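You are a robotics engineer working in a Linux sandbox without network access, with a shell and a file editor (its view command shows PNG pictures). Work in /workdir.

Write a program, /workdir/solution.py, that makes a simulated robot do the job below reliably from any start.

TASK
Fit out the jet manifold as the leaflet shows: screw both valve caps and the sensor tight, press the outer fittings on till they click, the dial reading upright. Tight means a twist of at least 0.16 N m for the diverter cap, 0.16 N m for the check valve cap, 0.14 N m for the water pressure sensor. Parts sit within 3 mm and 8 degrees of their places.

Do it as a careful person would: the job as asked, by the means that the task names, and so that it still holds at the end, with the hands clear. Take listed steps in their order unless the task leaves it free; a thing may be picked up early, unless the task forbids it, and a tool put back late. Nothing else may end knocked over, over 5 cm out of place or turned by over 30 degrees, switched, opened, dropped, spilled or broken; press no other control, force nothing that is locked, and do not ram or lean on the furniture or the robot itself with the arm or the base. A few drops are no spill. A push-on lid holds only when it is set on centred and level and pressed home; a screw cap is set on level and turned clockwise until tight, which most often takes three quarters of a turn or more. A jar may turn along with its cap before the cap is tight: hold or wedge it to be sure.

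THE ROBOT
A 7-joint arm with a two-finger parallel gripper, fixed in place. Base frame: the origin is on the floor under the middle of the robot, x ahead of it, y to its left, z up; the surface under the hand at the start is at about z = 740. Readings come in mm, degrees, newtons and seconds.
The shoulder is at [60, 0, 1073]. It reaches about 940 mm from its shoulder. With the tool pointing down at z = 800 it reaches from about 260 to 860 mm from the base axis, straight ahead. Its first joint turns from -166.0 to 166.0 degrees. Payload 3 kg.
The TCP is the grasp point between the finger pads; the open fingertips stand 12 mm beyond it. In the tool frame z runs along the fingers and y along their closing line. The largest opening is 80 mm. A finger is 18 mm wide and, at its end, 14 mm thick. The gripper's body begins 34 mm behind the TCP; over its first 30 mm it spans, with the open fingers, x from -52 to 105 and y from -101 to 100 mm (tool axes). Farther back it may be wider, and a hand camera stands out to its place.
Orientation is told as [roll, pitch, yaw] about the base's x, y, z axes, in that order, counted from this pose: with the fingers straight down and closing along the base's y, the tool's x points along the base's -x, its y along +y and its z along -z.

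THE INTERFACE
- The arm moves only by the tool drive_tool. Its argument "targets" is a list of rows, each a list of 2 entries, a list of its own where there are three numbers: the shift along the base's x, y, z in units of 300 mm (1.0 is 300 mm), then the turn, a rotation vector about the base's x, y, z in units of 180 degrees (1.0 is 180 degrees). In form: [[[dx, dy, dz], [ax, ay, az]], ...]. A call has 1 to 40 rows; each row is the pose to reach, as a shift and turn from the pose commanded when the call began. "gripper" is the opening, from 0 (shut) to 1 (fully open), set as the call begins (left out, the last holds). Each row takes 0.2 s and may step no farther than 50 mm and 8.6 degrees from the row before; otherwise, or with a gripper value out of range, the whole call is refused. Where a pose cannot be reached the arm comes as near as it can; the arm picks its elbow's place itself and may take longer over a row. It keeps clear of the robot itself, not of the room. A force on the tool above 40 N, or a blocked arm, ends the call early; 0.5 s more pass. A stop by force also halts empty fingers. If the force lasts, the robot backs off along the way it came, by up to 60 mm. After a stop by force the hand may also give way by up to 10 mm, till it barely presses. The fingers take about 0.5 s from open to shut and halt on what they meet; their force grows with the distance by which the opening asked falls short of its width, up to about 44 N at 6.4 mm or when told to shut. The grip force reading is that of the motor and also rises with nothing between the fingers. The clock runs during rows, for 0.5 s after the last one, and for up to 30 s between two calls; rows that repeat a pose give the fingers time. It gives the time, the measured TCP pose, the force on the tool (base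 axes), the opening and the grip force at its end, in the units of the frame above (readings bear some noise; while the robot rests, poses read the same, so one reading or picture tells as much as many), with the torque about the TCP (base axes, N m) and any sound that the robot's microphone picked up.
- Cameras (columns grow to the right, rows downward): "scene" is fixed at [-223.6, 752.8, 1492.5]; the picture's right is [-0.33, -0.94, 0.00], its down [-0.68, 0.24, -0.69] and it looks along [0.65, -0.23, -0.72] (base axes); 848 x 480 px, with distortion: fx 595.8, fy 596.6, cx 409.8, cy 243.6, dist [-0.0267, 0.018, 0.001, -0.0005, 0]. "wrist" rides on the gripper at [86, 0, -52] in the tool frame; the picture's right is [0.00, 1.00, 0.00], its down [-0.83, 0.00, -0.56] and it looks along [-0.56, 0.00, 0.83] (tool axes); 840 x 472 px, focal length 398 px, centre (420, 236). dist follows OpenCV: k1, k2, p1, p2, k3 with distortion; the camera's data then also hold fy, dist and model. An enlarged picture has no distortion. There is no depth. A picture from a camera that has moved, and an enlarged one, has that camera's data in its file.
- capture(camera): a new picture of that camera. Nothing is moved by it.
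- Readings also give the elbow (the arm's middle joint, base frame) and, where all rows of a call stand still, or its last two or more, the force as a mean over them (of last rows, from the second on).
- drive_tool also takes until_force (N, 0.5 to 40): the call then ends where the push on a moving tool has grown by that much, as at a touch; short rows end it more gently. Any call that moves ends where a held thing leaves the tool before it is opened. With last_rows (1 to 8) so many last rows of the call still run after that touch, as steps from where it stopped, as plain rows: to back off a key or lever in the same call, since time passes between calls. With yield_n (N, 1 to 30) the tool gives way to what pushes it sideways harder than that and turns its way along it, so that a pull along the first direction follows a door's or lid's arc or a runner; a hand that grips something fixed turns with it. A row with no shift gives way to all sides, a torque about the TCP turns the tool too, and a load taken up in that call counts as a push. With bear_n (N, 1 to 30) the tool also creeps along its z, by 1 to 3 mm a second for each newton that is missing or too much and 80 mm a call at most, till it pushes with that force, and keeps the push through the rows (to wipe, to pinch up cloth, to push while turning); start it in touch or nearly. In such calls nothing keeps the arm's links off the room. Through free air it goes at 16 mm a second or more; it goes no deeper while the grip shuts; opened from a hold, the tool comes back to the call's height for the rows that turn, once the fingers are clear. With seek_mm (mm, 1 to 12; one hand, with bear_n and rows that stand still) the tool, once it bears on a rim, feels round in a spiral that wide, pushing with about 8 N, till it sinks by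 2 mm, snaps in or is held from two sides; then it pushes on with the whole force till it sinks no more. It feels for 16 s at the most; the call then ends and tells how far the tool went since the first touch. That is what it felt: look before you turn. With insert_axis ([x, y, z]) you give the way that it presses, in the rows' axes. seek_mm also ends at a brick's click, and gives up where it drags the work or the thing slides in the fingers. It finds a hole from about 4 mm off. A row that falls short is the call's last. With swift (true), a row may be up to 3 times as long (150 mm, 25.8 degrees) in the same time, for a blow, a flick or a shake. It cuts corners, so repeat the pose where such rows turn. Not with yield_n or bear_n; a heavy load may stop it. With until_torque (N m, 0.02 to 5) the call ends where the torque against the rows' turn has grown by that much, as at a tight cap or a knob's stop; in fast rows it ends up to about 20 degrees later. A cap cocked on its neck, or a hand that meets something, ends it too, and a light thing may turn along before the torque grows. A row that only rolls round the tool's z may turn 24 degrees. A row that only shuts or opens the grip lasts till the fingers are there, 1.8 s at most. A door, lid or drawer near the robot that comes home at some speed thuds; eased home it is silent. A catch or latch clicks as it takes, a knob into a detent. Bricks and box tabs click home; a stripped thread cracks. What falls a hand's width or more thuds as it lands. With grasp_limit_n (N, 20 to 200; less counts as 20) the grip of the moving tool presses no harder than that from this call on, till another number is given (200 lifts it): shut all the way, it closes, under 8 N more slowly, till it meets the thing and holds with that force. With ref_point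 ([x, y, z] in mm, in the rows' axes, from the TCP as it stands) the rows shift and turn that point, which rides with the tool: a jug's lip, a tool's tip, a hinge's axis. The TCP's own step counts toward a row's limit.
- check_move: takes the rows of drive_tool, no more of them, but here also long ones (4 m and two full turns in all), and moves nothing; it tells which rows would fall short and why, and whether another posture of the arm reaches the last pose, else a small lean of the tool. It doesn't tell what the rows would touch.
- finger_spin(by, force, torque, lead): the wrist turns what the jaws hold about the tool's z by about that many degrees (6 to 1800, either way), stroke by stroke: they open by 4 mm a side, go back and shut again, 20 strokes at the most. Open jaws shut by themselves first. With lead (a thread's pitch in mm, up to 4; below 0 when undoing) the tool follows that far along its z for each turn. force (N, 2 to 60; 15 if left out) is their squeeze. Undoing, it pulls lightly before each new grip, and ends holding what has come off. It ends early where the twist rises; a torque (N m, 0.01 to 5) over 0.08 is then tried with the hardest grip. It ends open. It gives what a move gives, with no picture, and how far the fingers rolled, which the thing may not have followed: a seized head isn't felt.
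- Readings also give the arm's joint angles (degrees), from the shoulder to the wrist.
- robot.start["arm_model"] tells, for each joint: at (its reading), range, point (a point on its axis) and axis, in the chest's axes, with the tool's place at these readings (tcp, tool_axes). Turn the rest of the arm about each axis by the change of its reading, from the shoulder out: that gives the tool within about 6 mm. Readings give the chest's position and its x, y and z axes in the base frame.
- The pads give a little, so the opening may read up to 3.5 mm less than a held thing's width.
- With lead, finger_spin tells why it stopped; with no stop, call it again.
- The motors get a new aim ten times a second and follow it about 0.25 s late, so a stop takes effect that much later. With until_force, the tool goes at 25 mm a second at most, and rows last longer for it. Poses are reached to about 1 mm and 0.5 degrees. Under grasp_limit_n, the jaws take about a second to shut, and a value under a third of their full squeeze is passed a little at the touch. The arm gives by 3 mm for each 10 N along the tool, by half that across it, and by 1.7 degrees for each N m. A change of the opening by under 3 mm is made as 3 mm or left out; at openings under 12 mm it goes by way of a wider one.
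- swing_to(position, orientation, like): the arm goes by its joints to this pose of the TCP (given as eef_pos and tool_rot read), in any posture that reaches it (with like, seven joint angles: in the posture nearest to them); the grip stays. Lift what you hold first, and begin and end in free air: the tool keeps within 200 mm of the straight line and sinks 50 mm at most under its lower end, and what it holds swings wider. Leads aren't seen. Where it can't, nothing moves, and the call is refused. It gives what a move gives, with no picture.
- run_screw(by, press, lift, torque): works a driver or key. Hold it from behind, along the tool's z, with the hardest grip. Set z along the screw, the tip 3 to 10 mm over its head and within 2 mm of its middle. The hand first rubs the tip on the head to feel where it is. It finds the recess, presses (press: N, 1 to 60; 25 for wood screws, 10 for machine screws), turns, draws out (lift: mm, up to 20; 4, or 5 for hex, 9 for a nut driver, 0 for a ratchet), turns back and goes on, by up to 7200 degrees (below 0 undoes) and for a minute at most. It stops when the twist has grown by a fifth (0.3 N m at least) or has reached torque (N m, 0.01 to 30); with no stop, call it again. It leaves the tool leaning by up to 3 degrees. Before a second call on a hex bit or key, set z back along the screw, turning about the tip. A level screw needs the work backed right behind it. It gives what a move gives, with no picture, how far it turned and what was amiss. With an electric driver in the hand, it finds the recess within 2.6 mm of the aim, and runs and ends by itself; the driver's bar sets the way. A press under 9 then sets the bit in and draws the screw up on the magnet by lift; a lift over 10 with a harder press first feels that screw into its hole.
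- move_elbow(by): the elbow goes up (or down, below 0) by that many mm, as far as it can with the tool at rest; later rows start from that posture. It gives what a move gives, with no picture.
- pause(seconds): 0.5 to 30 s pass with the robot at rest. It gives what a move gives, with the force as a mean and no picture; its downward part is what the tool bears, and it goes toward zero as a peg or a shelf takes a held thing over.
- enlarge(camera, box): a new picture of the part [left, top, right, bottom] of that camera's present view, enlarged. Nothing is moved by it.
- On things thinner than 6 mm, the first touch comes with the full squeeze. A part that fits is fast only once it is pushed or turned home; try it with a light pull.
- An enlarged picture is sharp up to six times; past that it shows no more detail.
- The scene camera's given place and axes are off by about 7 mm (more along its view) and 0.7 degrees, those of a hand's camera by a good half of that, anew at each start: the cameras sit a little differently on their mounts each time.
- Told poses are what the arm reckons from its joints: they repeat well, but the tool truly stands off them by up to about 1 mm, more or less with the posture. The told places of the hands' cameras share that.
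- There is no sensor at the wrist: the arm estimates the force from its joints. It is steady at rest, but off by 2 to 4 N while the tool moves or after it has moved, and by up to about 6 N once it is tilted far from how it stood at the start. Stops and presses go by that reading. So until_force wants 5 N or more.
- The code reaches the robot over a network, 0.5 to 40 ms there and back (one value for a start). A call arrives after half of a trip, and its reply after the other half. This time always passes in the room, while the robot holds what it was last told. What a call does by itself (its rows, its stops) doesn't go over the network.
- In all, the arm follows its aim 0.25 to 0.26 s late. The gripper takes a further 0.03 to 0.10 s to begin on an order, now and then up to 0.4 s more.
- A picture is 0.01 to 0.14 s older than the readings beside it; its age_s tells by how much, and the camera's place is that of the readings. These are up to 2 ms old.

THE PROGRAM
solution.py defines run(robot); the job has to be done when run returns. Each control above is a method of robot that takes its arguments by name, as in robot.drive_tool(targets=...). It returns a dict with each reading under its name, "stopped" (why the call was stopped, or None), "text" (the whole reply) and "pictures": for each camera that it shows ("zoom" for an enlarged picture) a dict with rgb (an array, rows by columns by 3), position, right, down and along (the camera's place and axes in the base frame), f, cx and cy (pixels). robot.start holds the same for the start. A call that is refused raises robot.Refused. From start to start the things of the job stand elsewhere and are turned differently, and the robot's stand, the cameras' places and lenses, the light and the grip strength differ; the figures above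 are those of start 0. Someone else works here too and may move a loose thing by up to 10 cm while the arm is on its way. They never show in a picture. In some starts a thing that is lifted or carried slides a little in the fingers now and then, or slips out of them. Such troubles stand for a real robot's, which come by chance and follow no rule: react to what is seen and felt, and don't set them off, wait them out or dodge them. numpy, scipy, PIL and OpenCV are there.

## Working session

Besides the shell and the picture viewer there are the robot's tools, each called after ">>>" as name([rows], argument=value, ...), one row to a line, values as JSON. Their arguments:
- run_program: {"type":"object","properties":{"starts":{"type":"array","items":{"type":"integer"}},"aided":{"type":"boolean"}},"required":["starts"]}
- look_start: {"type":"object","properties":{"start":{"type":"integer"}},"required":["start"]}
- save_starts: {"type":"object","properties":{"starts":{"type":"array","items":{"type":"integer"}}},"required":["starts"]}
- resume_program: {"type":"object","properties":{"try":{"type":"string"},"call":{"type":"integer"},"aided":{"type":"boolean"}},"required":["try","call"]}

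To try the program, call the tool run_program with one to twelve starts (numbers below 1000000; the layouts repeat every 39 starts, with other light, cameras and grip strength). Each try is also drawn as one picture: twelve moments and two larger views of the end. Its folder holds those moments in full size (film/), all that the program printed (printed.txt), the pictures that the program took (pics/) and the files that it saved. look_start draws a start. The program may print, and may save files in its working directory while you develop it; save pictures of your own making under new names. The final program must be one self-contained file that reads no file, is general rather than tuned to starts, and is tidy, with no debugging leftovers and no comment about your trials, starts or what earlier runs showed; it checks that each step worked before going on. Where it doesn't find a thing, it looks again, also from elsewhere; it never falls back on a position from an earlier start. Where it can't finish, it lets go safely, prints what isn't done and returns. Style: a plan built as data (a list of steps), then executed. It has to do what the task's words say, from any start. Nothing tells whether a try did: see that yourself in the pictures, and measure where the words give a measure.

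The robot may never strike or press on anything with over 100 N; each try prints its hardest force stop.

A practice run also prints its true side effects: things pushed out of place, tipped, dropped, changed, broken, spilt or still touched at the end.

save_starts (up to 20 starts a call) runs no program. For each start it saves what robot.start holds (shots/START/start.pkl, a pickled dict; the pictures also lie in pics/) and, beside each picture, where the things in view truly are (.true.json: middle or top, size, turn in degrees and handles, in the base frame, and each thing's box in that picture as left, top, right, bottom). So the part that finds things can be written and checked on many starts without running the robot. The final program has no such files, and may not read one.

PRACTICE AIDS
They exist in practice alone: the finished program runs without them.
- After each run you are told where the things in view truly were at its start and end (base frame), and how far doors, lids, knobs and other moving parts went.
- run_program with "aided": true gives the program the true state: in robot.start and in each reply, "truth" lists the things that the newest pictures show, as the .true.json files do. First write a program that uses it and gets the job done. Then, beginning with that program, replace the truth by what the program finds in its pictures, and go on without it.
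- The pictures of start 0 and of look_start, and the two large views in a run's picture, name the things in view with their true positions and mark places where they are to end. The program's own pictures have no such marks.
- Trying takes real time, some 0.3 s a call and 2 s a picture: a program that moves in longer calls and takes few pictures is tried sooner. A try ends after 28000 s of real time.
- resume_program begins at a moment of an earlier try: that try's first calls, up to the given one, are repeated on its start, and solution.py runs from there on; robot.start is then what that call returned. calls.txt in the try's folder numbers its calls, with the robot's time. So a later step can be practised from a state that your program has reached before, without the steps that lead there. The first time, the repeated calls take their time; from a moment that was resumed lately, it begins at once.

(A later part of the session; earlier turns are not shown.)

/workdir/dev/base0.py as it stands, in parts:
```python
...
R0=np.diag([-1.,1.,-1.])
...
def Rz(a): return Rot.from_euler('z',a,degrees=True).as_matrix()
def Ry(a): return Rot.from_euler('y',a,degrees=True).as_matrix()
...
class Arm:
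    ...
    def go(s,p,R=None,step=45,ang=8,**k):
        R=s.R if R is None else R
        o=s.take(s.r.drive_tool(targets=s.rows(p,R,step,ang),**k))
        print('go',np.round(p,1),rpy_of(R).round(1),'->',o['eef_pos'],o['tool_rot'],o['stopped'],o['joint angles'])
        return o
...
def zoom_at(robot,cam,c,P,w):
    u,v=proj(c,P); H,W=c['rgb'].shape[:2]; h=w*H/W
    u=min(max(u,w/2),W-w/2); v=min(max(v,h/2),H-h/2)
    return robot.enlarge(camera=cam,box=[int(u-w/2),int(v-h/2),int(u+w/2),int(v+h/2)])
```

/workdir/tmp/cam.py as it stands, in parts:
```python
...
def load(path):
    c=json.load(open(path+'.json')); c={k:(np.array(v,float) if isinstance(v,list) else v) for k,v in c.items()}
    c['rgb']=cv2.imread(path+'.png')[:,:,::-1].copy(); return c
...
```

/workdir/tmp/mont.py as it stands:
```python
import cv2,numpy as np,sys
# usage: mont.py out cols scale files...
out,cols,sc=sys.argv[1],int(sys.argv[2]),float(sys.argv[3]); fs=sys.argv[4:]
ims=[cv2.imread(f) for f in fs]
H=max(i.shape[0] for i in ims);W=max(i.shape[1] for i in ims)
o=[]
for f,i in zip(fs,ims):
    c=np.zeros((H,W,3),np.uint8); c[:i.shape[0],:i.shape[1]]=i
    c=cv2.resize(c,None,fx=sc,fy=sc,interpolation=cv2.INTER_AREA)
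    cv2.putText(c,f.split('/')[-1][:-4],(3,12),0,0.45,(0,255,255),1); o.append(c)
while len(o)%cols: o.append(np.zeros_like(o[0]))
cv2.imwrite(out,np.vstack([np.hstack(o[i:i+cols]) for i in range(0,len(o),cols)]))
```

View /workdir/tmp/leaf.png

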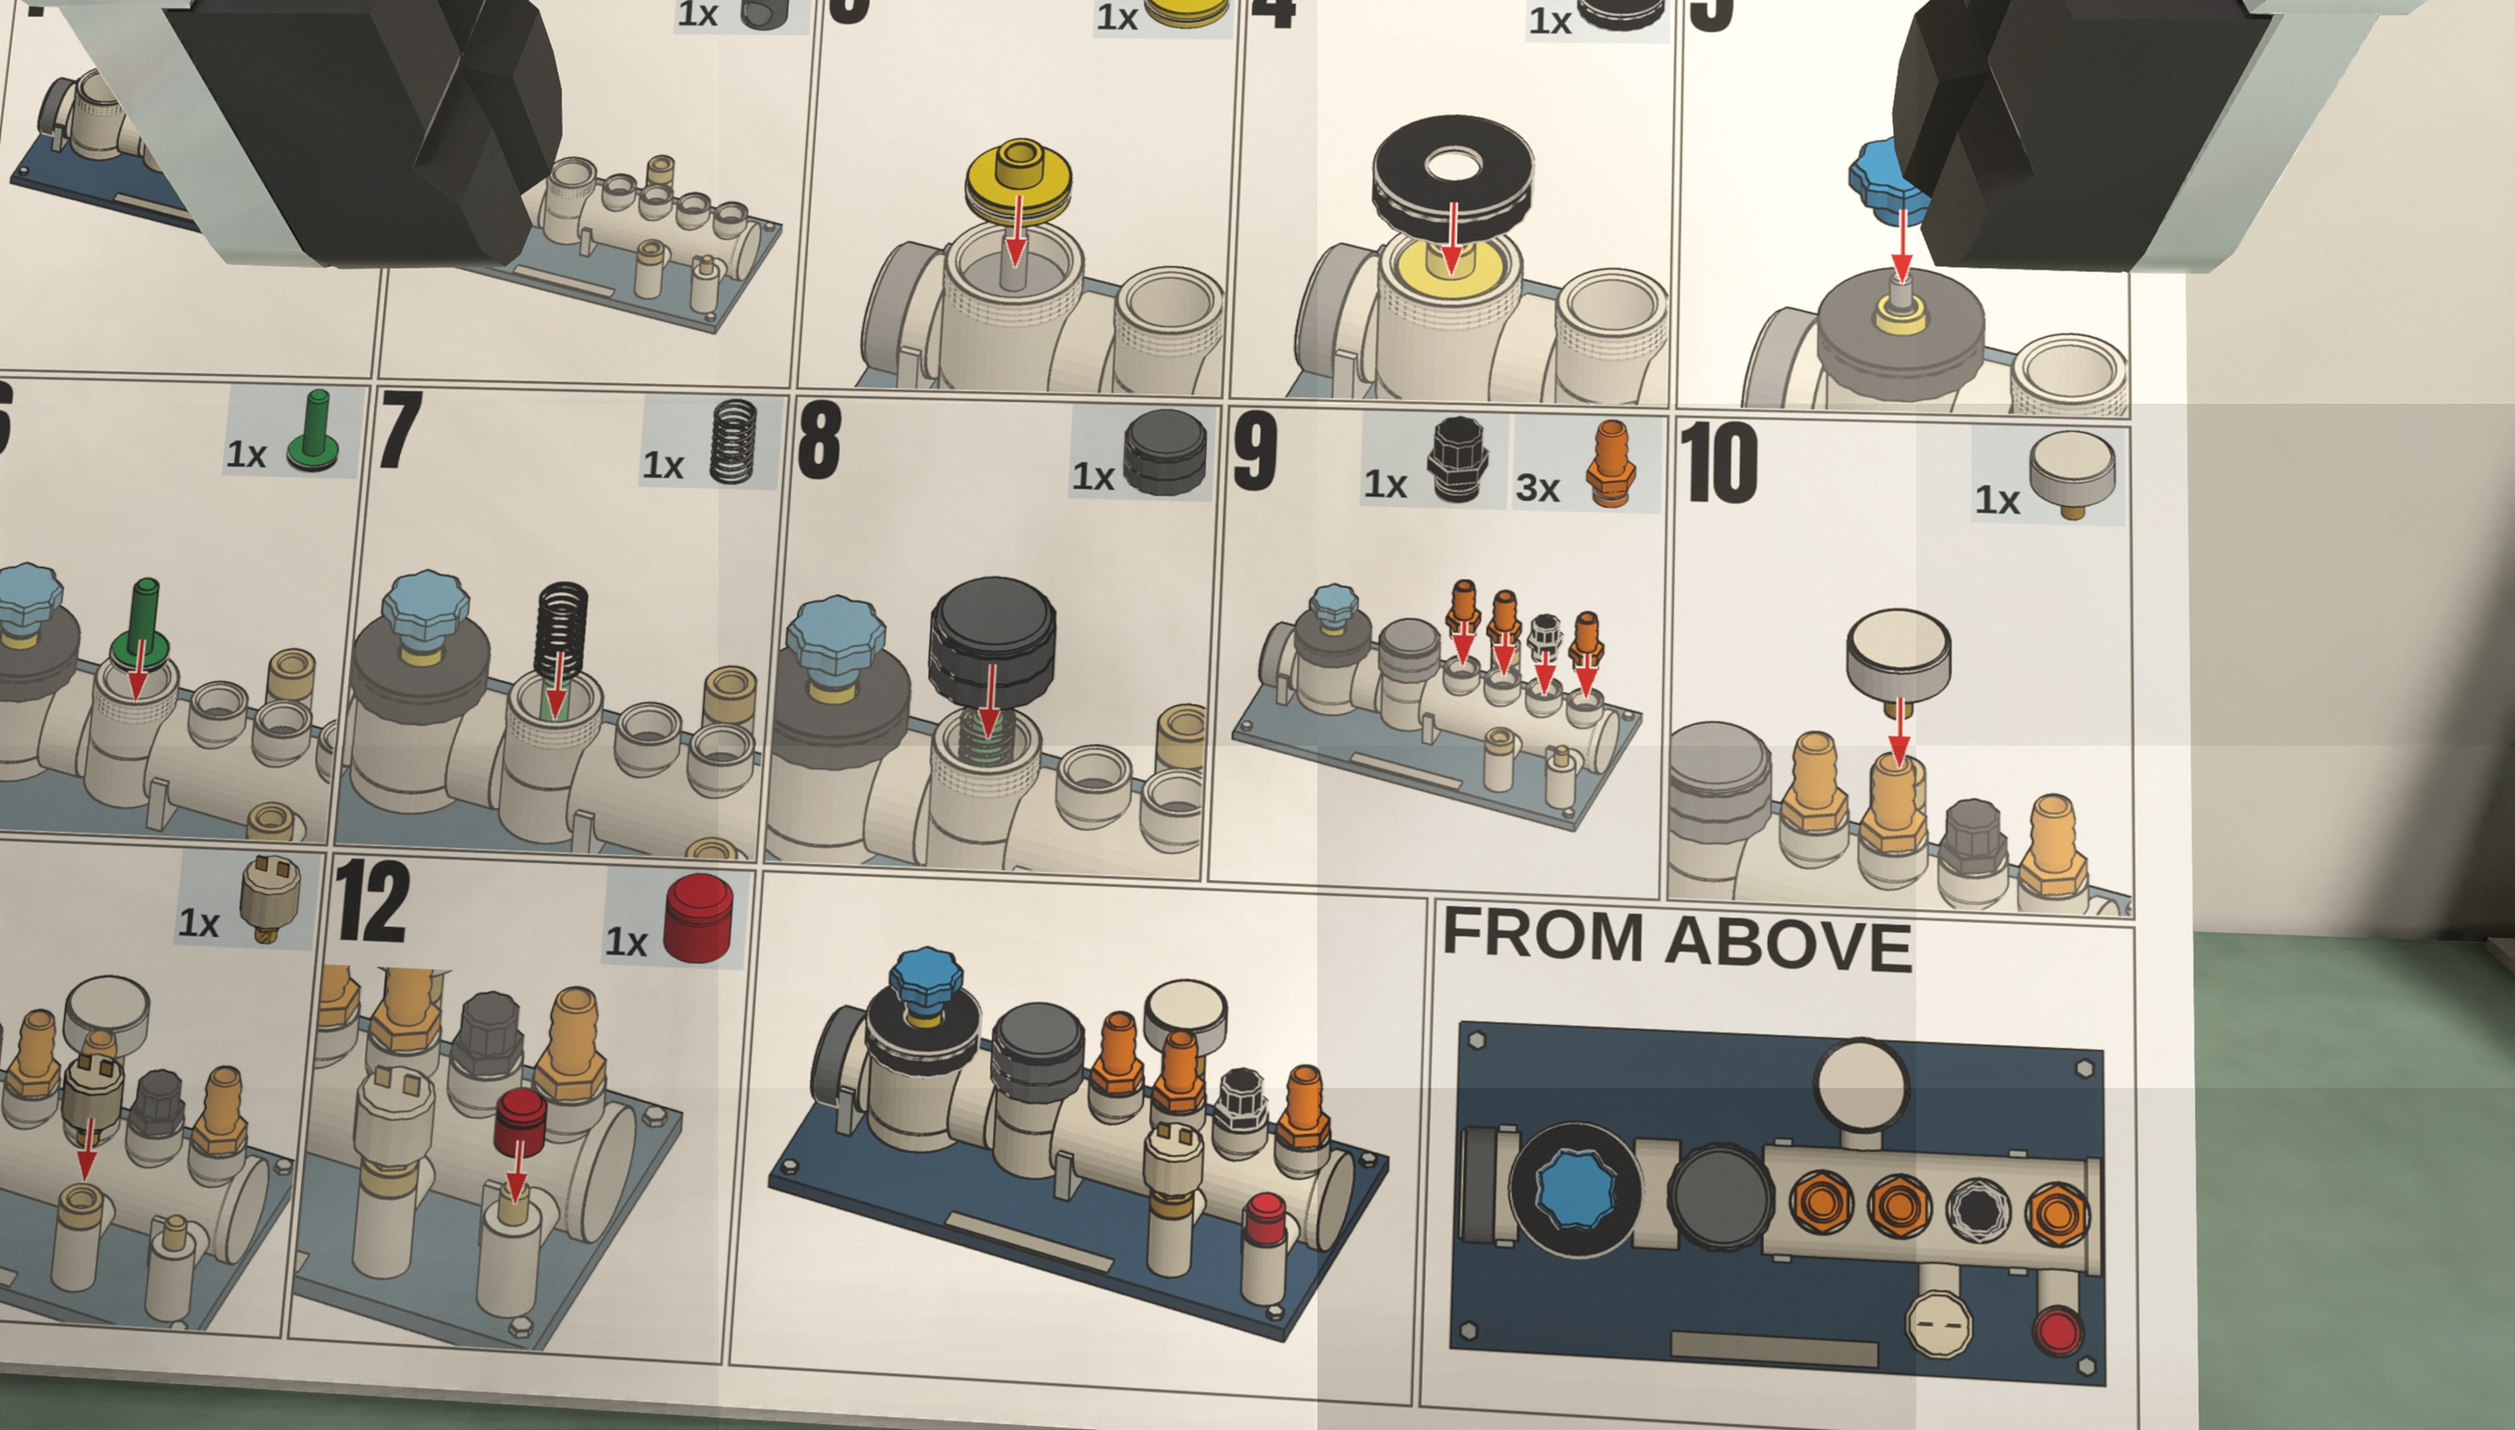

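```bash
cd /workdir; cat >> dev/base0.py <<'E'
def look(a,P,yaw,el,dist,spin=0):
    # camera looks at P, heading yaw, at elevation el (56 = tool vertical)
    R=Rz(yaw)@Ry(el-56)@R0
    al=R@np.array([-0.562,0,0.827])
    p=np.array(P,float)-al*dist-R@np.array([86,0,-52.])
    a.go(p,R); a.go(p,R)
    return a.r.capture(camera='wrist')['pictures']['wrist']
E
cat dev/base0.py > solution.py; cat >> solution.py <<'E'
def run(robot):
    import pickle
    a=Arm(robot); log=[]
    def keep(n,o):
        c=list(o['pictures'].values())[0]; log.append((n,a.p.copy(),a.R.copy(),c))
    a.go([600,-100,1000],R0)
    c=look(a,[1000,20,930],4,25,300)
    robot.enlarge(camera='wrist',box=[330,180,510,281])
    a.go([650,-100,1000],R0)
    M=[712,-92,800]
    for yaw,el in ((4,56),(4,35),(4,85),(60,56),(94,56),(-50,56),(-86,56),(-86,40)):
        c=look(a,M,yaw,el,270); log.append(('M',a.p.copy(),a.R.copy(),c))
        for d in (90,0,-90):
            keep('Mz',zoom_at(robot,'wrist',c,np.array(M)+[-0.07*d,d,0],280))
    a.go([600,-100,1000],Rz(-40)@R0)
    a.go([500,-100,1000],R0)
    T=robot.start['truth']
    for t in T:
        if 'size' not in t or 'capac' in t['name']: continue
        P=np.array(t['centre']); yaw=math.degrees(math.atan2(P[1],P[0]))
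        if P[0]>700:
            views=[(yaw,56,260)]
        else: views=[(yaw,56,200),(yaw,32,260)]
        for v in views:
            c=look(a,P,*v); keep(t['name'],zoom_at(robot,'wrist',c,P,200 if 'gate' in t['name'] else 160))
    pickle.dump(log,open('log.pkl','wb'))
E
```

```text
(no output)
```

>>> run_program(starts=[5], aided=true)

```text
start 5: the program ran to its end; ended at 103 s after 156 calls; force stops 2, the hardest at 40 N; side effects: none; picture: runs/007_start5/film.png
truly, at the start (base frame, mm): diverter gate middle [486.0, 102.0, 778.0], turned 33.0 degrees; stem gland middle [689.0, 182.0, 751.0], turned 118.0 degrees; check valve poppet middle [620.0, 14.0, 763.0], turned 96.0 degrees; coil spring middle [624.0, 127.0, 759.0], turned -35.0 degrees; diverter cap middle [431.0, -158.0, 748.0], turned 19.0 degrees; valve handwheel middle [839.0, 77.0, 752.0], turned -35.0 degrees; check valve cap middle [616.0, -210.0, 755.0], turned -105.0 degrees; hose barb middle [613.0, 76.0, 751.0], turned 76.0 degrees; hose barb middle [526.0, -113.0, 751.0], turned 105.0 degrees; hose barb middle [492.0, -34.0, 751.0], turned -173.0 degrees; blanking stopper middle [675.0, -216.0, 752.0], turned 177.0 degrees; pressure gauge middle [798.0, -313.0, 760.0], turned 173.0 degrees; water pressure sensor middle [769.0, -8.0, 763.0], turned 165.0 degrees; drain cap middle [546.0, -239.0, 750.0], turned -172.0 degrees
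truly, at the end (base frame, mm): stem gland middle [689.0, 182.0, 751.0], turned 118.0 degrees; check valve poppet middle [620.0, 14.0, 763.0], turned 96.0 degrees; coil spring middle [624.0, 127.0, 759.0], turned -35.0 degrees; diverter cap middle [431.0, -158.0, 748.0], turned 19.0 degrees; valve handwheel middle [839.0, 77.0, 752.0], turned -35.0 degrees; check valve cap middle [616.0, -210.0, 755.0], turned -105.0 degrees; hose barb middle [613.0, 76.0, 751.0], turned 76.0 degrees; hose barb middle [526.0, -113.0, 751.0], turned 105.0 degrees; hose barb middle [492.0, -34.0, 751.0], turned -173.0 degrees; blanking stopper middle [675.0, -216.0, 752.0], turned 177.0 degrees; pressure gauge middle [798.0, -313.0, 760.0], turned 173.0 degrees; water pressure sensor middle [769.0, -8.0, 763.0], turned 165.0 degrees; drain cap middle [546.0, -239.0, 750.0], turned -172.0 degrees; small capacitor middle [595.0, -397.0, 772.0], turned -90.0 degrees; capacitor boot middle [585.0, -460.0, 751.0], turned -90.0 degrees; water slinger middle [585.0, -522.0, 745.0], turned -90.0 degrees
truly, parts that move: bench grinder switch turns from -7 (shut) to 7 (open) degrees: -7 at the start, -7 to -7 on the way, -7 at the end
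.2]
go [407.5 -87.5 875.5] [ -0.  -24.  -12.1] -> [407.0, -87.5, 876.6] [0.1, -24.1, -12.1] None [-68.0, -7.6, 70.6, 159.5, 115.0, 0.8, -98.8]
go [407.5 -87.5 875.5] [ -0.  -24.  -12.1] -> [407.9, -88.0, 875.2] [0.2, -23.9, -12.2] None [-70.2, -6.5, 72.4, 158.8, 115.8, 0.1, -100.2]
go [465.7 -32.2 864.4] [ 0.  0. -4.] -> [465.2, -32.3, 863.7] [0.0, 0.4, -3.7] None [-93.2, -29.3, 96.7, 151.0, 52.2, 38.1, -37.4]
go [465.7 -32.2 864.4] [ 0.  0. -4.] -> [466.3, -31.2, 864.4] [-0.2, -0.2, -4.2] None [-92.6, -29.4, 96.5, 151.2, 52.7, 37.5, -37.0]
go [371.1 -25.6 875.5] [  0. -24.  -4.] -> [370.3, -25.8, 876.3] [0.1, -24.2, -3.7] None [-48.4, -23.1, 68.0, 170.5, 111.3, 11.9, -83.7]
go [371.1 -25.6 875.5] [  0. -24.  -4.] -> [372.1, -25.8, 874.8] [0.2, -24.0, -4.3] None [-49.5, -22.2, 68.9, 169.9, 111.6, 11.3, -83.7]
go [ 649.9 -208.   865.4] [  0.    0.  -17.7] -> [649.1, -208.7, 864.7] [0.0, 0.1, -17.4] None [-52.4, 34.8, 35.1, 109.4, -27.8, 44.7, 15.7]
go [ 649.9 -208.   865.4] [  0.    0.  -17.7] -> [650.3, -207.6, 866.1] [0.0, 0.0, -17.9] None [-52.2, 34.7, 35.0, 109.2, -27.7, 44.8, 16.2]
go [ 559.5 -179.1  876.5] [  0.  -24.  -17.7] -> [559.2, -178.1, 877.3] [0.1, -24.3, -17.9] None [-46.3, 15.6, 17.8, 141.6, -52.2, -0.4, 40.1]
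go [ 559.5 -179.1  876.5] [  0.  -24.  -17.7] -> [559.9, -180.7, 875.4] [-0.4, -23.6, -17.8] None [-47.2, 16.0, 19.0, 141.1, -51.1, 0.8, 38.8]
go [ 742. -291.  923.] [  0.    0.  -21.4] -> [741.5, -290.2, 923.5] [0.6, -0.1, -21.3] None [-46.1, 48.6, 33.2, 74.9, -26.5, 64.1, 10.9]
go [ 742. -291.  923.] [  0.    0.  -21.4] -> [742.2, -291.1, 922.8] [-0.1, -0.1, -21.2] None [-45.6, 48.7, 32.8, 74.5, -26.9, 64.4, 11.0]
go [708.9  -7.4 926. ] [ 0.   0.  -0.6] -> [709.1, -7.3, 926.3] [-0.2, 0.0, -0.9] None [-38.7, 34.9, 43.6, 102.6, -29.2, 54.4, 18.2]
go [708.9  -7.4 926. ] [ 0.   0.  -0.6] -> [709.1, -7.6, 926.4] [-0.2, 0.0, -0.4] None [-38.8, 34.9, 43.7, 102.6, -29.3, 54.4, 17.7]
go [ 521.8 -228.4  863.4] [  0.    0.  -23.6] -> [521.2, -227.8, 862.1] [0.4, 0.0, -23.5] None [-66.5, 19.1, 38.5, 134.0, -21.3, 32.7, 12.1]
go [ 521.8 -228.4  863.4] [  0.    0.  -23.6] -> [522.7, -228.9, 864.0] [-0.2, 0.1, -24.1] None [-65.9, 19.0, 38.1, 133.6, -21.9, 33.3, 13.3]
go [ 434.9 -190.4  874.5] [  0.  -24.  -23.6] -> [434.2, -190.1, 873.9] [0.0, -24.2, -23.2] None [-41.5, 2.5, 10.2, 165.5, -13.8, -12.2, 5.9]
go [ 434.9 -190.4  874.5] [  0.  -24.  -23.6] -> [435.1, -190.8, 875.2] [-0.1, -24.1, -23.7] None [-40.9, 2.3, 10.1, 165.4, -12.1, -11.8, 5.2]
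```

```bash
cd /workdir; ls runs/007_start5; grep -n -v None runs/007_start5/printed.txt | cut -c1-330; sed -n 5,22p runs/007_start5/printed.txt | cut -c1-200; cat > tmp/t.py <<'E'
import pickle,cv2,numpy as np
log=pickle.load(open('runs/007_start5/log.pkl','rb'))
for i,(n,p,R,c) in enumerate(log):
    cv2.imwrite(f'tmp/L{i:02d}.png',c['rgb'][:,:,::-1]); print(i,n,end='; ')
E
python3 tmp/t.py; python3 tmp/mont.py tmp/a.png 2 1 tmp/L00.png tmp/L04.png tmp/L08.png tmp/L16.png tmp/L24.png $(ls runs/007_start5/pics/*zoom.png | head -1)
```

```text
calls.txt
film
film.png
log.pkl
pics
printed.txt
solution.py
27:go [663.5 175.3 864.4] [ 0.   0.  14.8] -> [648.1, 172.5, 866.2] [0.1, -0.3, 15.1] stopped in row 7: the force on the tool passed its limit at 40 N (the readings are from after the stop); the commanded pose is now the measured one [-122.1, -36.6, 135.9, 111.8, 35.5, 45.7, -21.5]
28:go [663.5 175.3 864.4] [ 0.   0.  14.8] -> [651.9, 172.9, 865.9] [-0.3, -0.5, 14.9] stopped in row 1: the force on the tool passed its limit at 40 N (the readings are from after the stop); the commanded pose is now the measured one [-122.2, -37.1, 135.8, 111.1, 35.5, 45.7, -21.1]
go [646.4 -96.6 971.3] [0. 0. 4.] -> [646.4, -97.0, 971.2] [0.0, 0.2, 4.0] None [4.8, 14.8, -14.8, 115.1, 4.7, 50.9, -16.6]
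go [646.4 -96.6 971.3] [0. 0. 4.] -> [646.8, -95.7, 971.1] [-0.1, 0.2, 4.0] None [4.9, 14.8, -14.8, 115.0, 4.7, 50.9, -16.4]
go [ 589.5 -100.6  936.4] [ -0. -21.   4.] -> [588.8, -101.7, 936.4] [0.0, -21.7, 4.1] None [0.9, 5.2, -9.8, 142.0, 25.8, 13.0, -36.9]
go [ 589.5 -100.6  936.4] [ -0. -21.   4.] -> [590.2, -100.0, 936.0] [-0.2, -20.8, 4.2] None [1.5, 5.4, -10.5, 141.6, 23.0, 13.9, -34.3]
go [737.5 -90.2 981.7] [-0. 29.  4.] -> [737.7, -90.3, 982.1] [-0.4, 29.2, 3.5] None [-0.8, 61.4, -14.5, 34.0, 5.7, 113.9, -13.6]
go [737.5 -90.2 981.7] [-0. 29.  4.] -> [736.8, -90.0, 981.4] [0.2, 29.0, 4.3] None [-0.5, 59.9, -14.4, 36.8, 5.7, 112.5, -14.4]
go [ 679.1 -148.9  971.3] [ 0.  0. 60.] -> [679.3, -148.0, 971.9] [-0.2, 0.0, 60.3] None [-6.4, 21.1, -7.7, 105.3, 3.3, 53.7, -75.9]
go [ 679.1 -148.9  971.3] [ 0.  0. 60.] -> [680.1, -149.8, 970.9] [0.4, 0.1, 59.5] None [-6.5, 21.5, -7.8, 104.6, 3.6, 54.5, -75.4]
go [ 716.6 -157.6  971.3] [ 0.  0. 94.] -> [715.9, -158.0, 971.4] [0.1, -0.1, 94.5] None [-11.6, 27.5, -2.2, 95.0, 1.2, 57.6, -108.8]
go [ 716.6 -157.6  971.3] [ 0.  0. 94.] -> [716.2, -156.9, 971.4] [0.1, -0.1, 93.8] None [-11.5, 27.5, -2.3, 95.0, 1.3, 57.6, -108.1]
go [669.7 -41.6 971.3] [  0.   0. -50.] -> [670.0, -41.5, 970.9] [-0.2, -0.1, -50.3] None [16.2, 18.2, -21.5, 111.1, 8.0, 52.3, 41.1]
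go [669.7 -41.6 971.3] [  0.   0. -50.] -> [669.5, -42.7, 972.2] [-0.2, 0.0, -49.7] None [16.1, 18.0, -21.4, 111.2, 8.0, 52.4, 40.4]
go [707.4 -26.4 971.3] [  0.   0. -86.] -> [706.9, -26.4, 971.2] [0.0, 0.2, -86.1] None [19.7, 24.8, -24.8, 102.2, 12.5, 55.7, 75.9]
go [707.4 -26.4 971.3] [  0.   0. -86.] -> [707.8, -26.9, 971.2] [0.0, 0.2, -86.1] None [19.6, 25.0, -24.8, 102.0, 12.5, 55.8, 75.8]
go [704.3  18.1 946.5] [ -0. -16. -86.] -> [704.8, 16.6, 947.0] [0.2, -16.0, -86.1] None [31.5, 27.6, -29.7, 104.5, -3.5, 51.1, 93.0]
go [704.3  18.1 946.5] [ -0. -16. -86.] -> [703.7, 20.7, 945.6] [-0.1, -16.4, -85.9] None [32.0, 27.8, -29.7, 104.5, -3.9, 51.4, 93.5]
go [ 600 -100 1000] [  0.   0. -40.] -> [600.4, -100.4, 999.6] [0.1, -0.1, -39.7] None [15.9, 5.5, -26.8, 123.6, 3.2, 51.5, 26.9]
go [ 500 -100 1000] [0. 0. 0.] -> [499.5, -99.4, 1000.5] [-0.3, 0.4, -0.1] None [14.6, -12.3, -27.1, 142.1, -7.8, 49.5, -6.8]
0 M; 1 Mz; 2 Mz; 3 Mz; 4 M; 5 Mz; 6 Mz; 7 Mz; 8 M; 9 Mz; 10 Mz; 11 Mz; 12 M; 13 Mz; 14 Mz; 15 Mz; 16 M; 17 Mz; 18 Mz; 19 Mz; 20 M; 21 Mz; 22 Mz; 23 Mz; 24 M; 25 Mz; 26 Mz; 27 Mz; 28 M; 29 Mz; 30 Mz; 31 Mz; 32 diverter gate; 33 diverter gate; 34 stem gland; 35 stem gland; 36 check valve poppet; 37 check valve poppet; 38 coil spring; 39 coil spring; 40 diverter cap; 41 diverter cap; 42 valve handwheel; 43 check valve cap; 44 check valve cap; 45 hose barb; 46 hose barb; 47 hose barb; 48 hose barb; 49 hose barb; 50 hose barb; 51 blanking stopper; 52 blanking stopper; 53 pressure gauge; 54 water pressure sensor; 55 drain cap; 56 drain cap; 
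```

View /workdir/tmp/a.png

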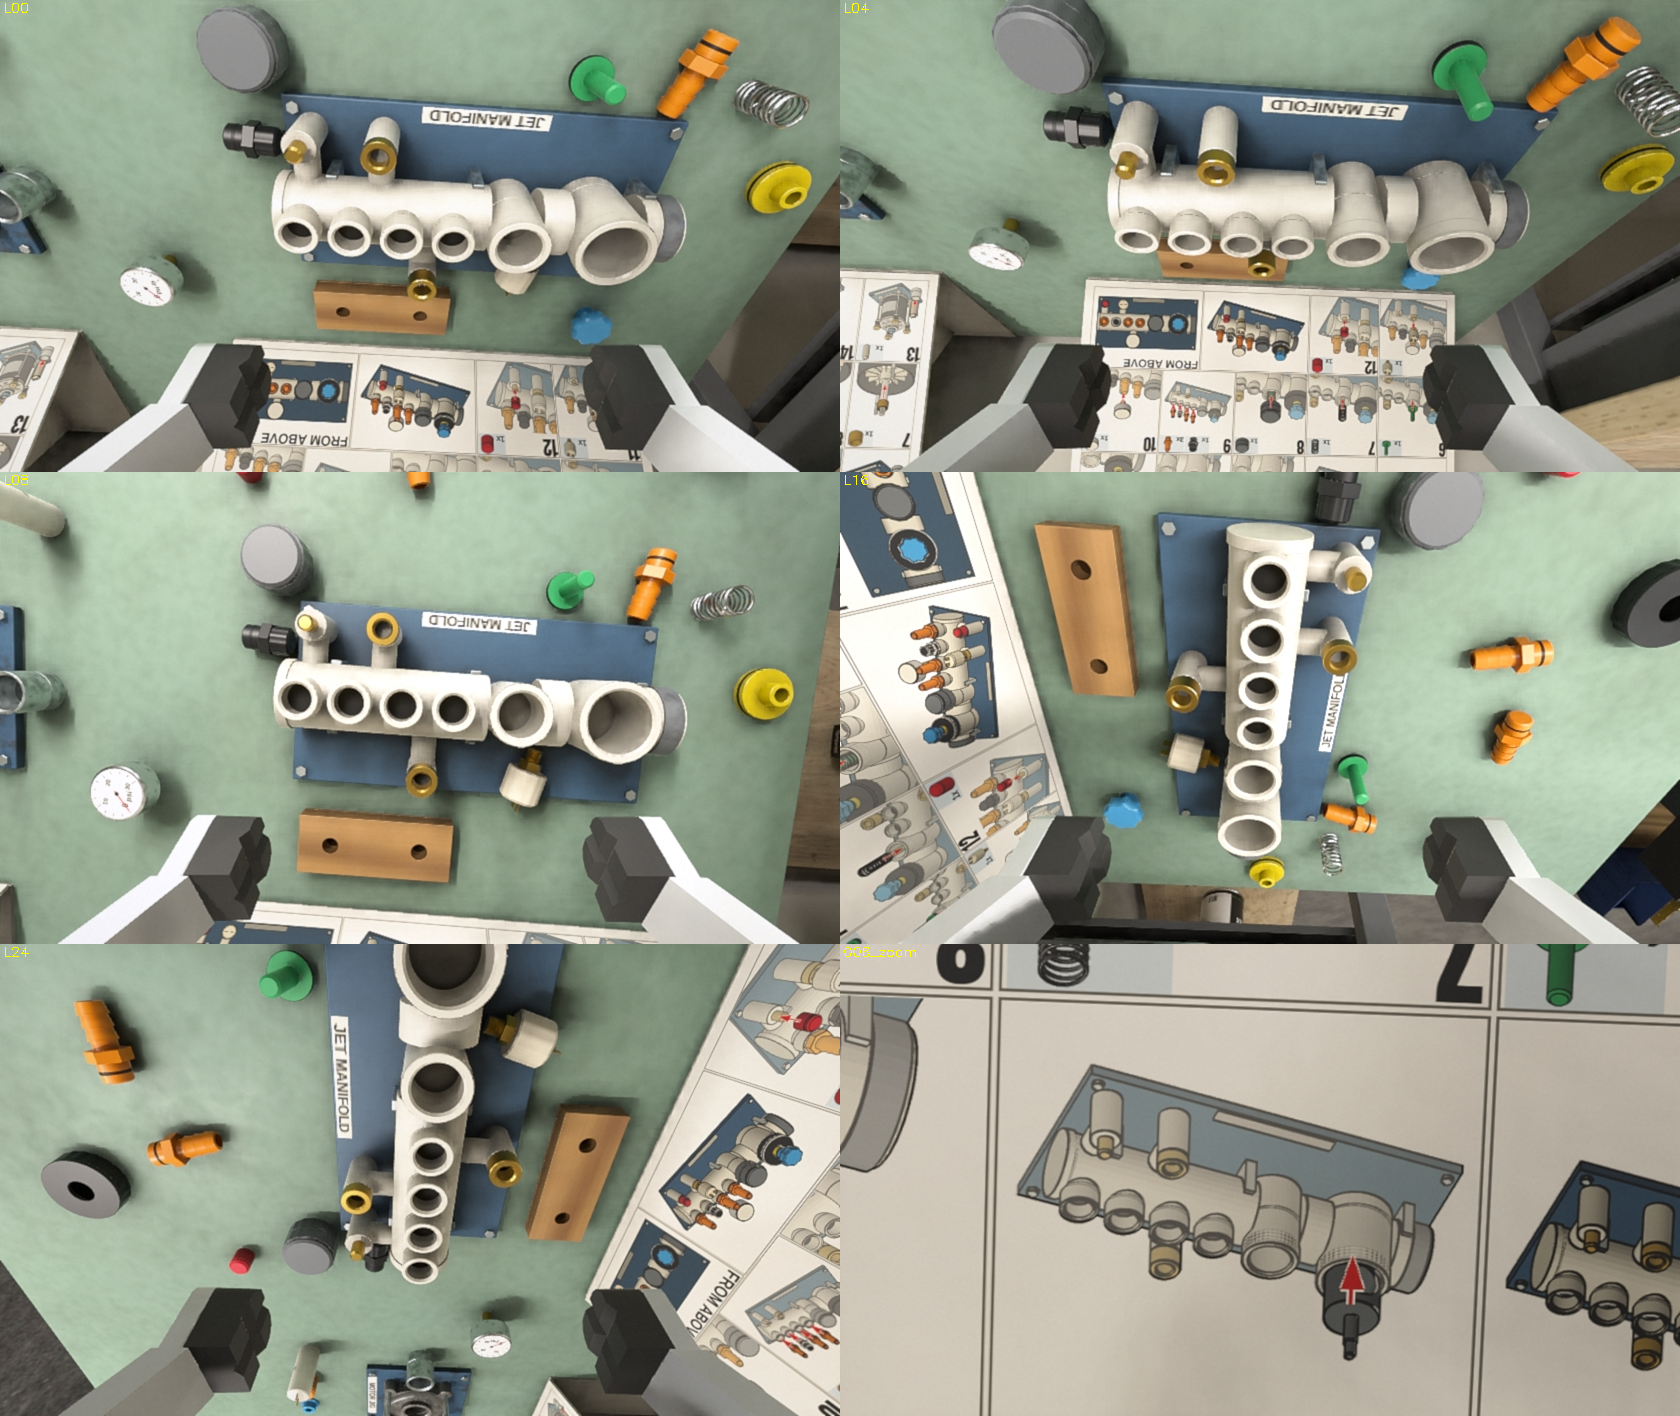

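```bash
cd /workdir; python3 - <<'E'
import cv2,numpy as np
o=[]
for i in range(32,57):
    im=cv2.imread(f'tmp/L{i:02d}.png')[:,184:656].copy(); cv2.putText(im,str(i),(5,20),0,.7,(0,255,255),2); o.append(im)
o=[o[i] for i in (0,1,3,4,5,6,7,8,9,10,11,12)]+[o[i] for i in (13,14,15,16,17,18,19,20,21,22,23,24)]
cv2.imwrite('tmp/a.png',np.vstack([np.hstack(o[i:i+4]) for i in (0,4,8)]))
cv2.imwrite('tmp/b.png',np.vstack([np.hstack(o[i:i+4]) for i in (12,16,20)]))
E
```

```text
(no output)
```

View /workdir/tmp/a.png

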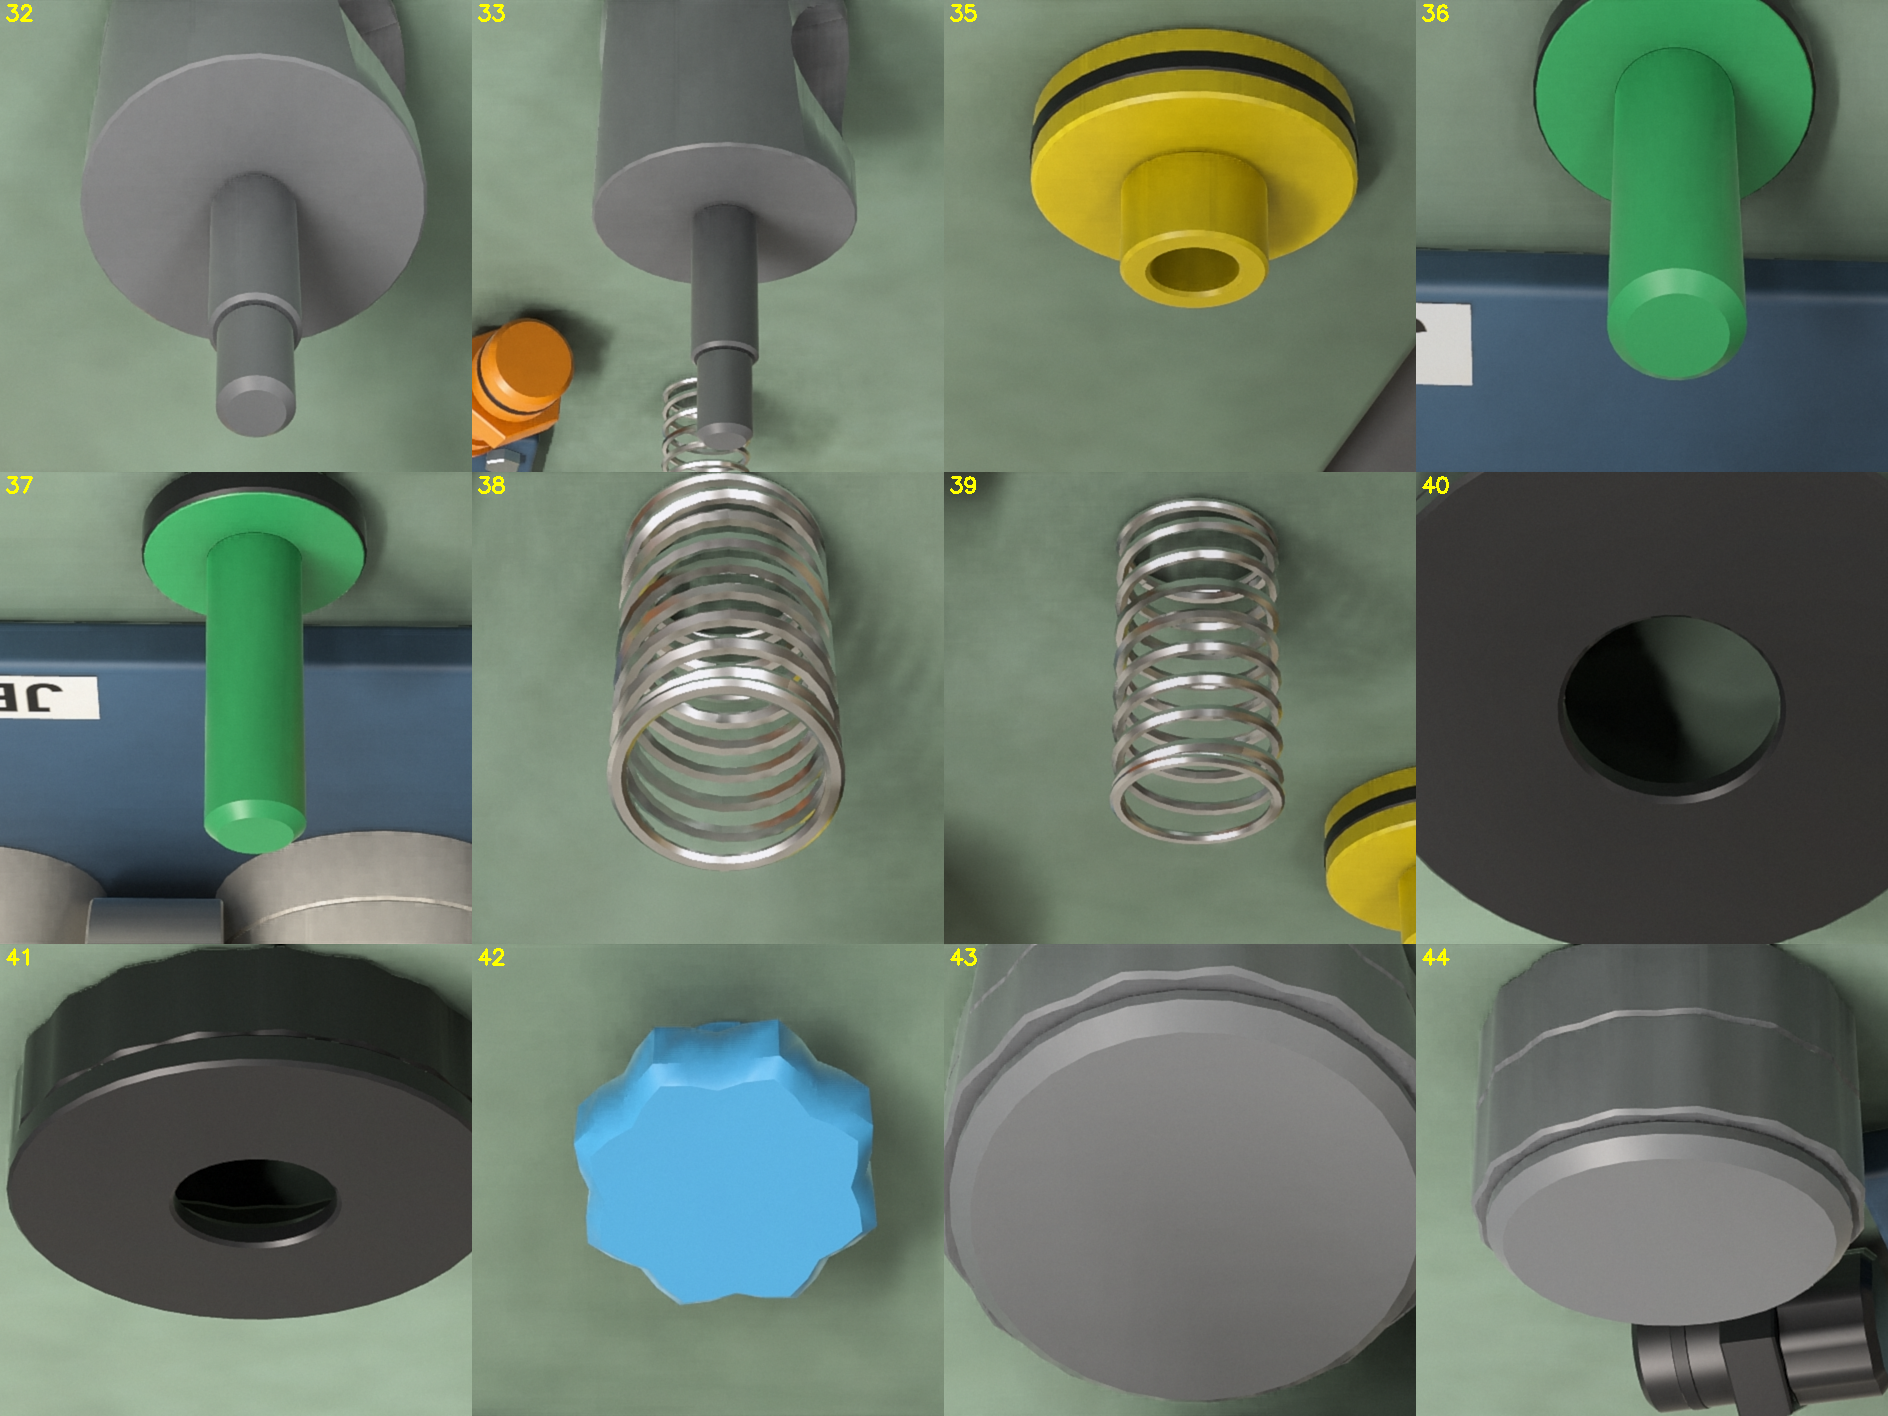

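View /workdir/tmp/b.png

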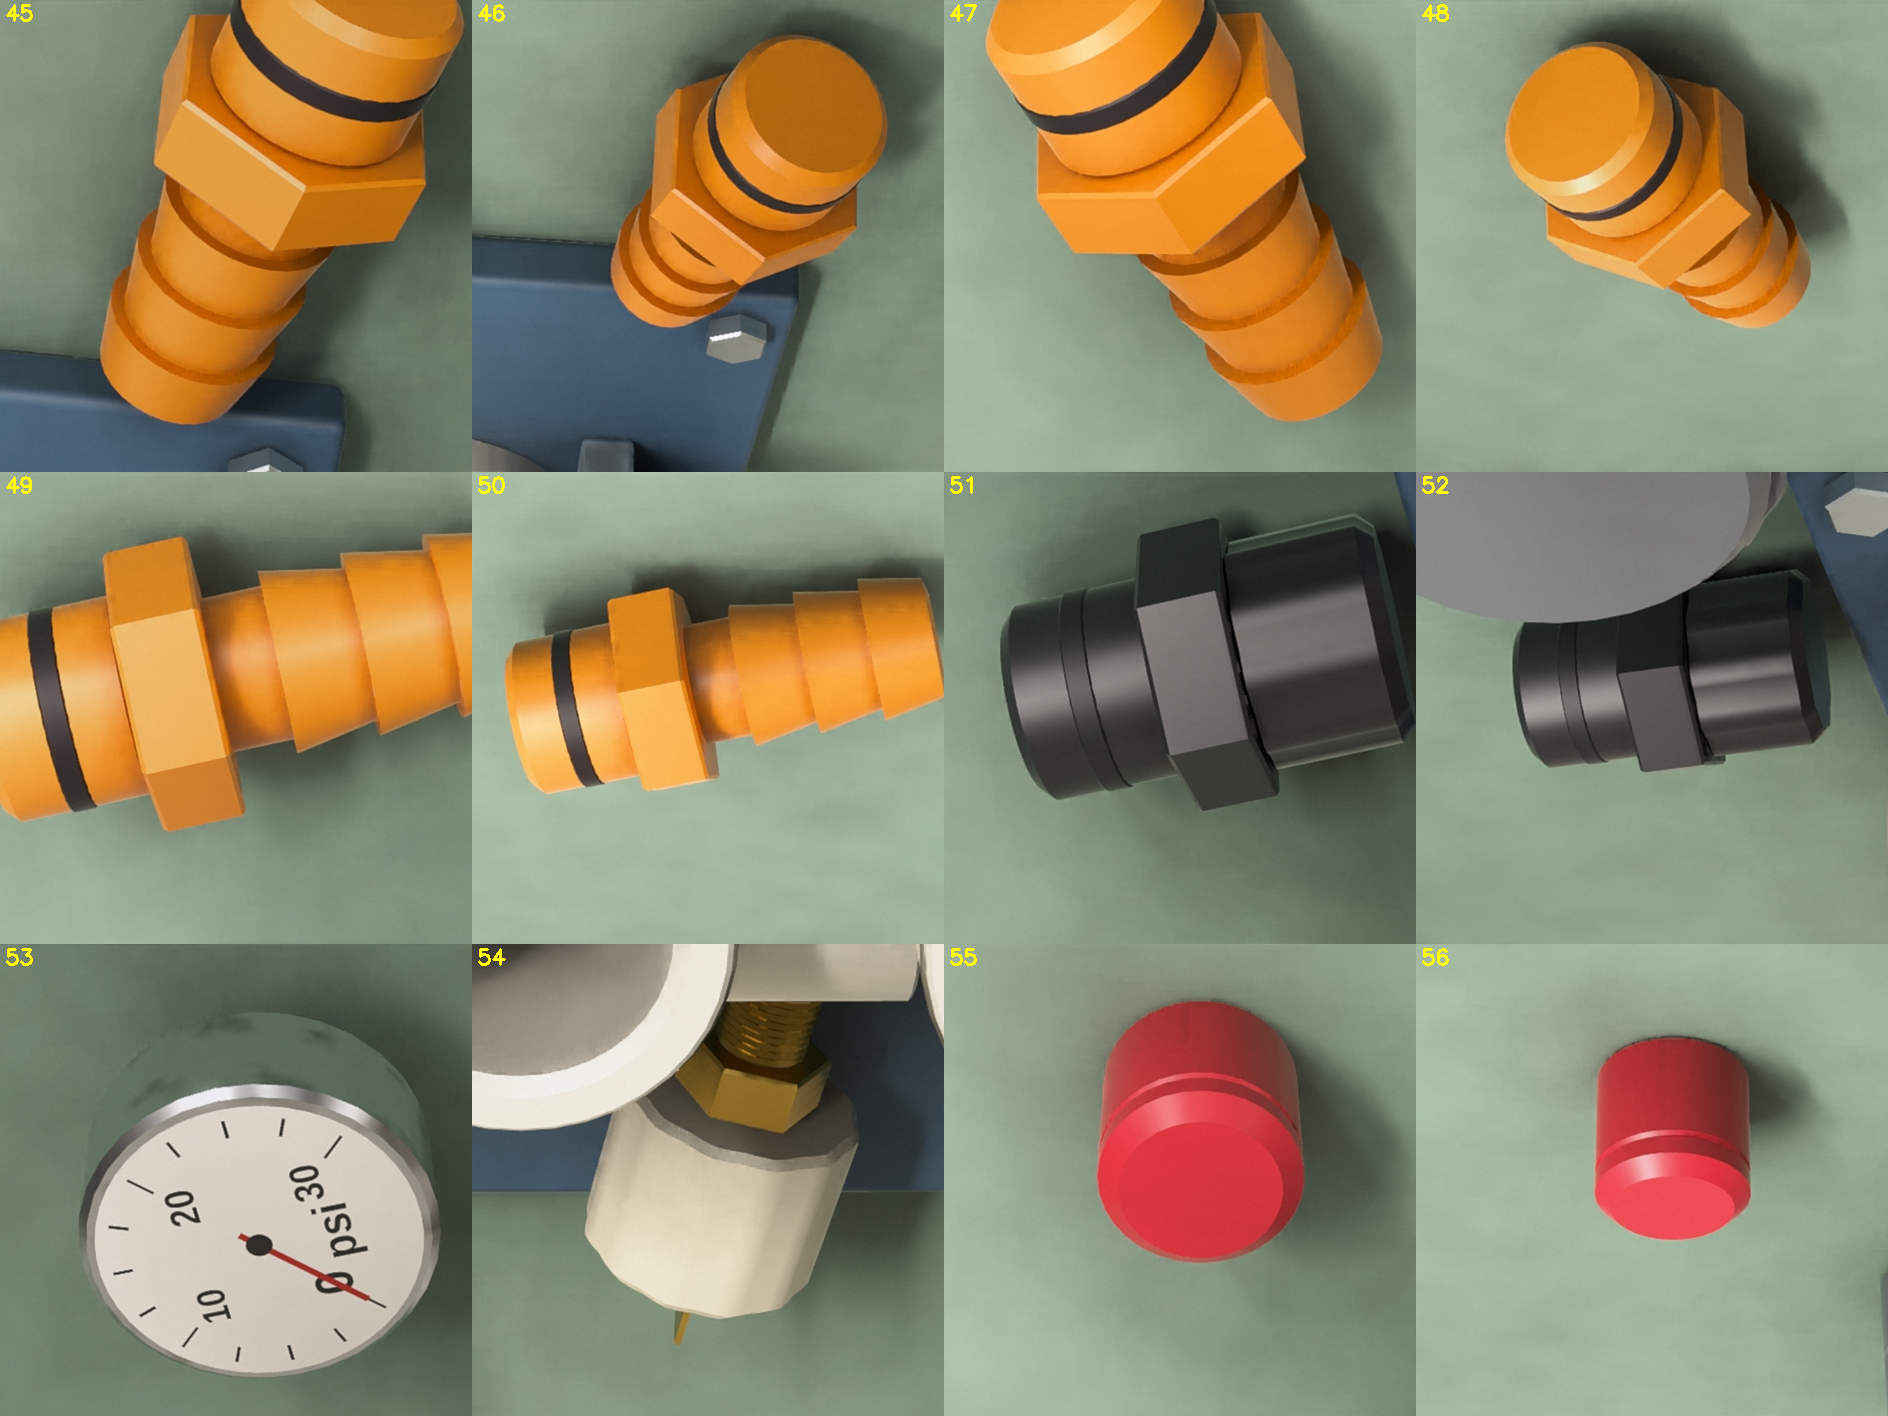

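```bash
cd /workdir; python3 tmp/mont.py tmp/a.png 2 1 tmp/L09.png tmp/L05.png tmp/L10.png tmp/L06.png tmp/L11.png tmp/L07.png
```

```text
(no output)
```

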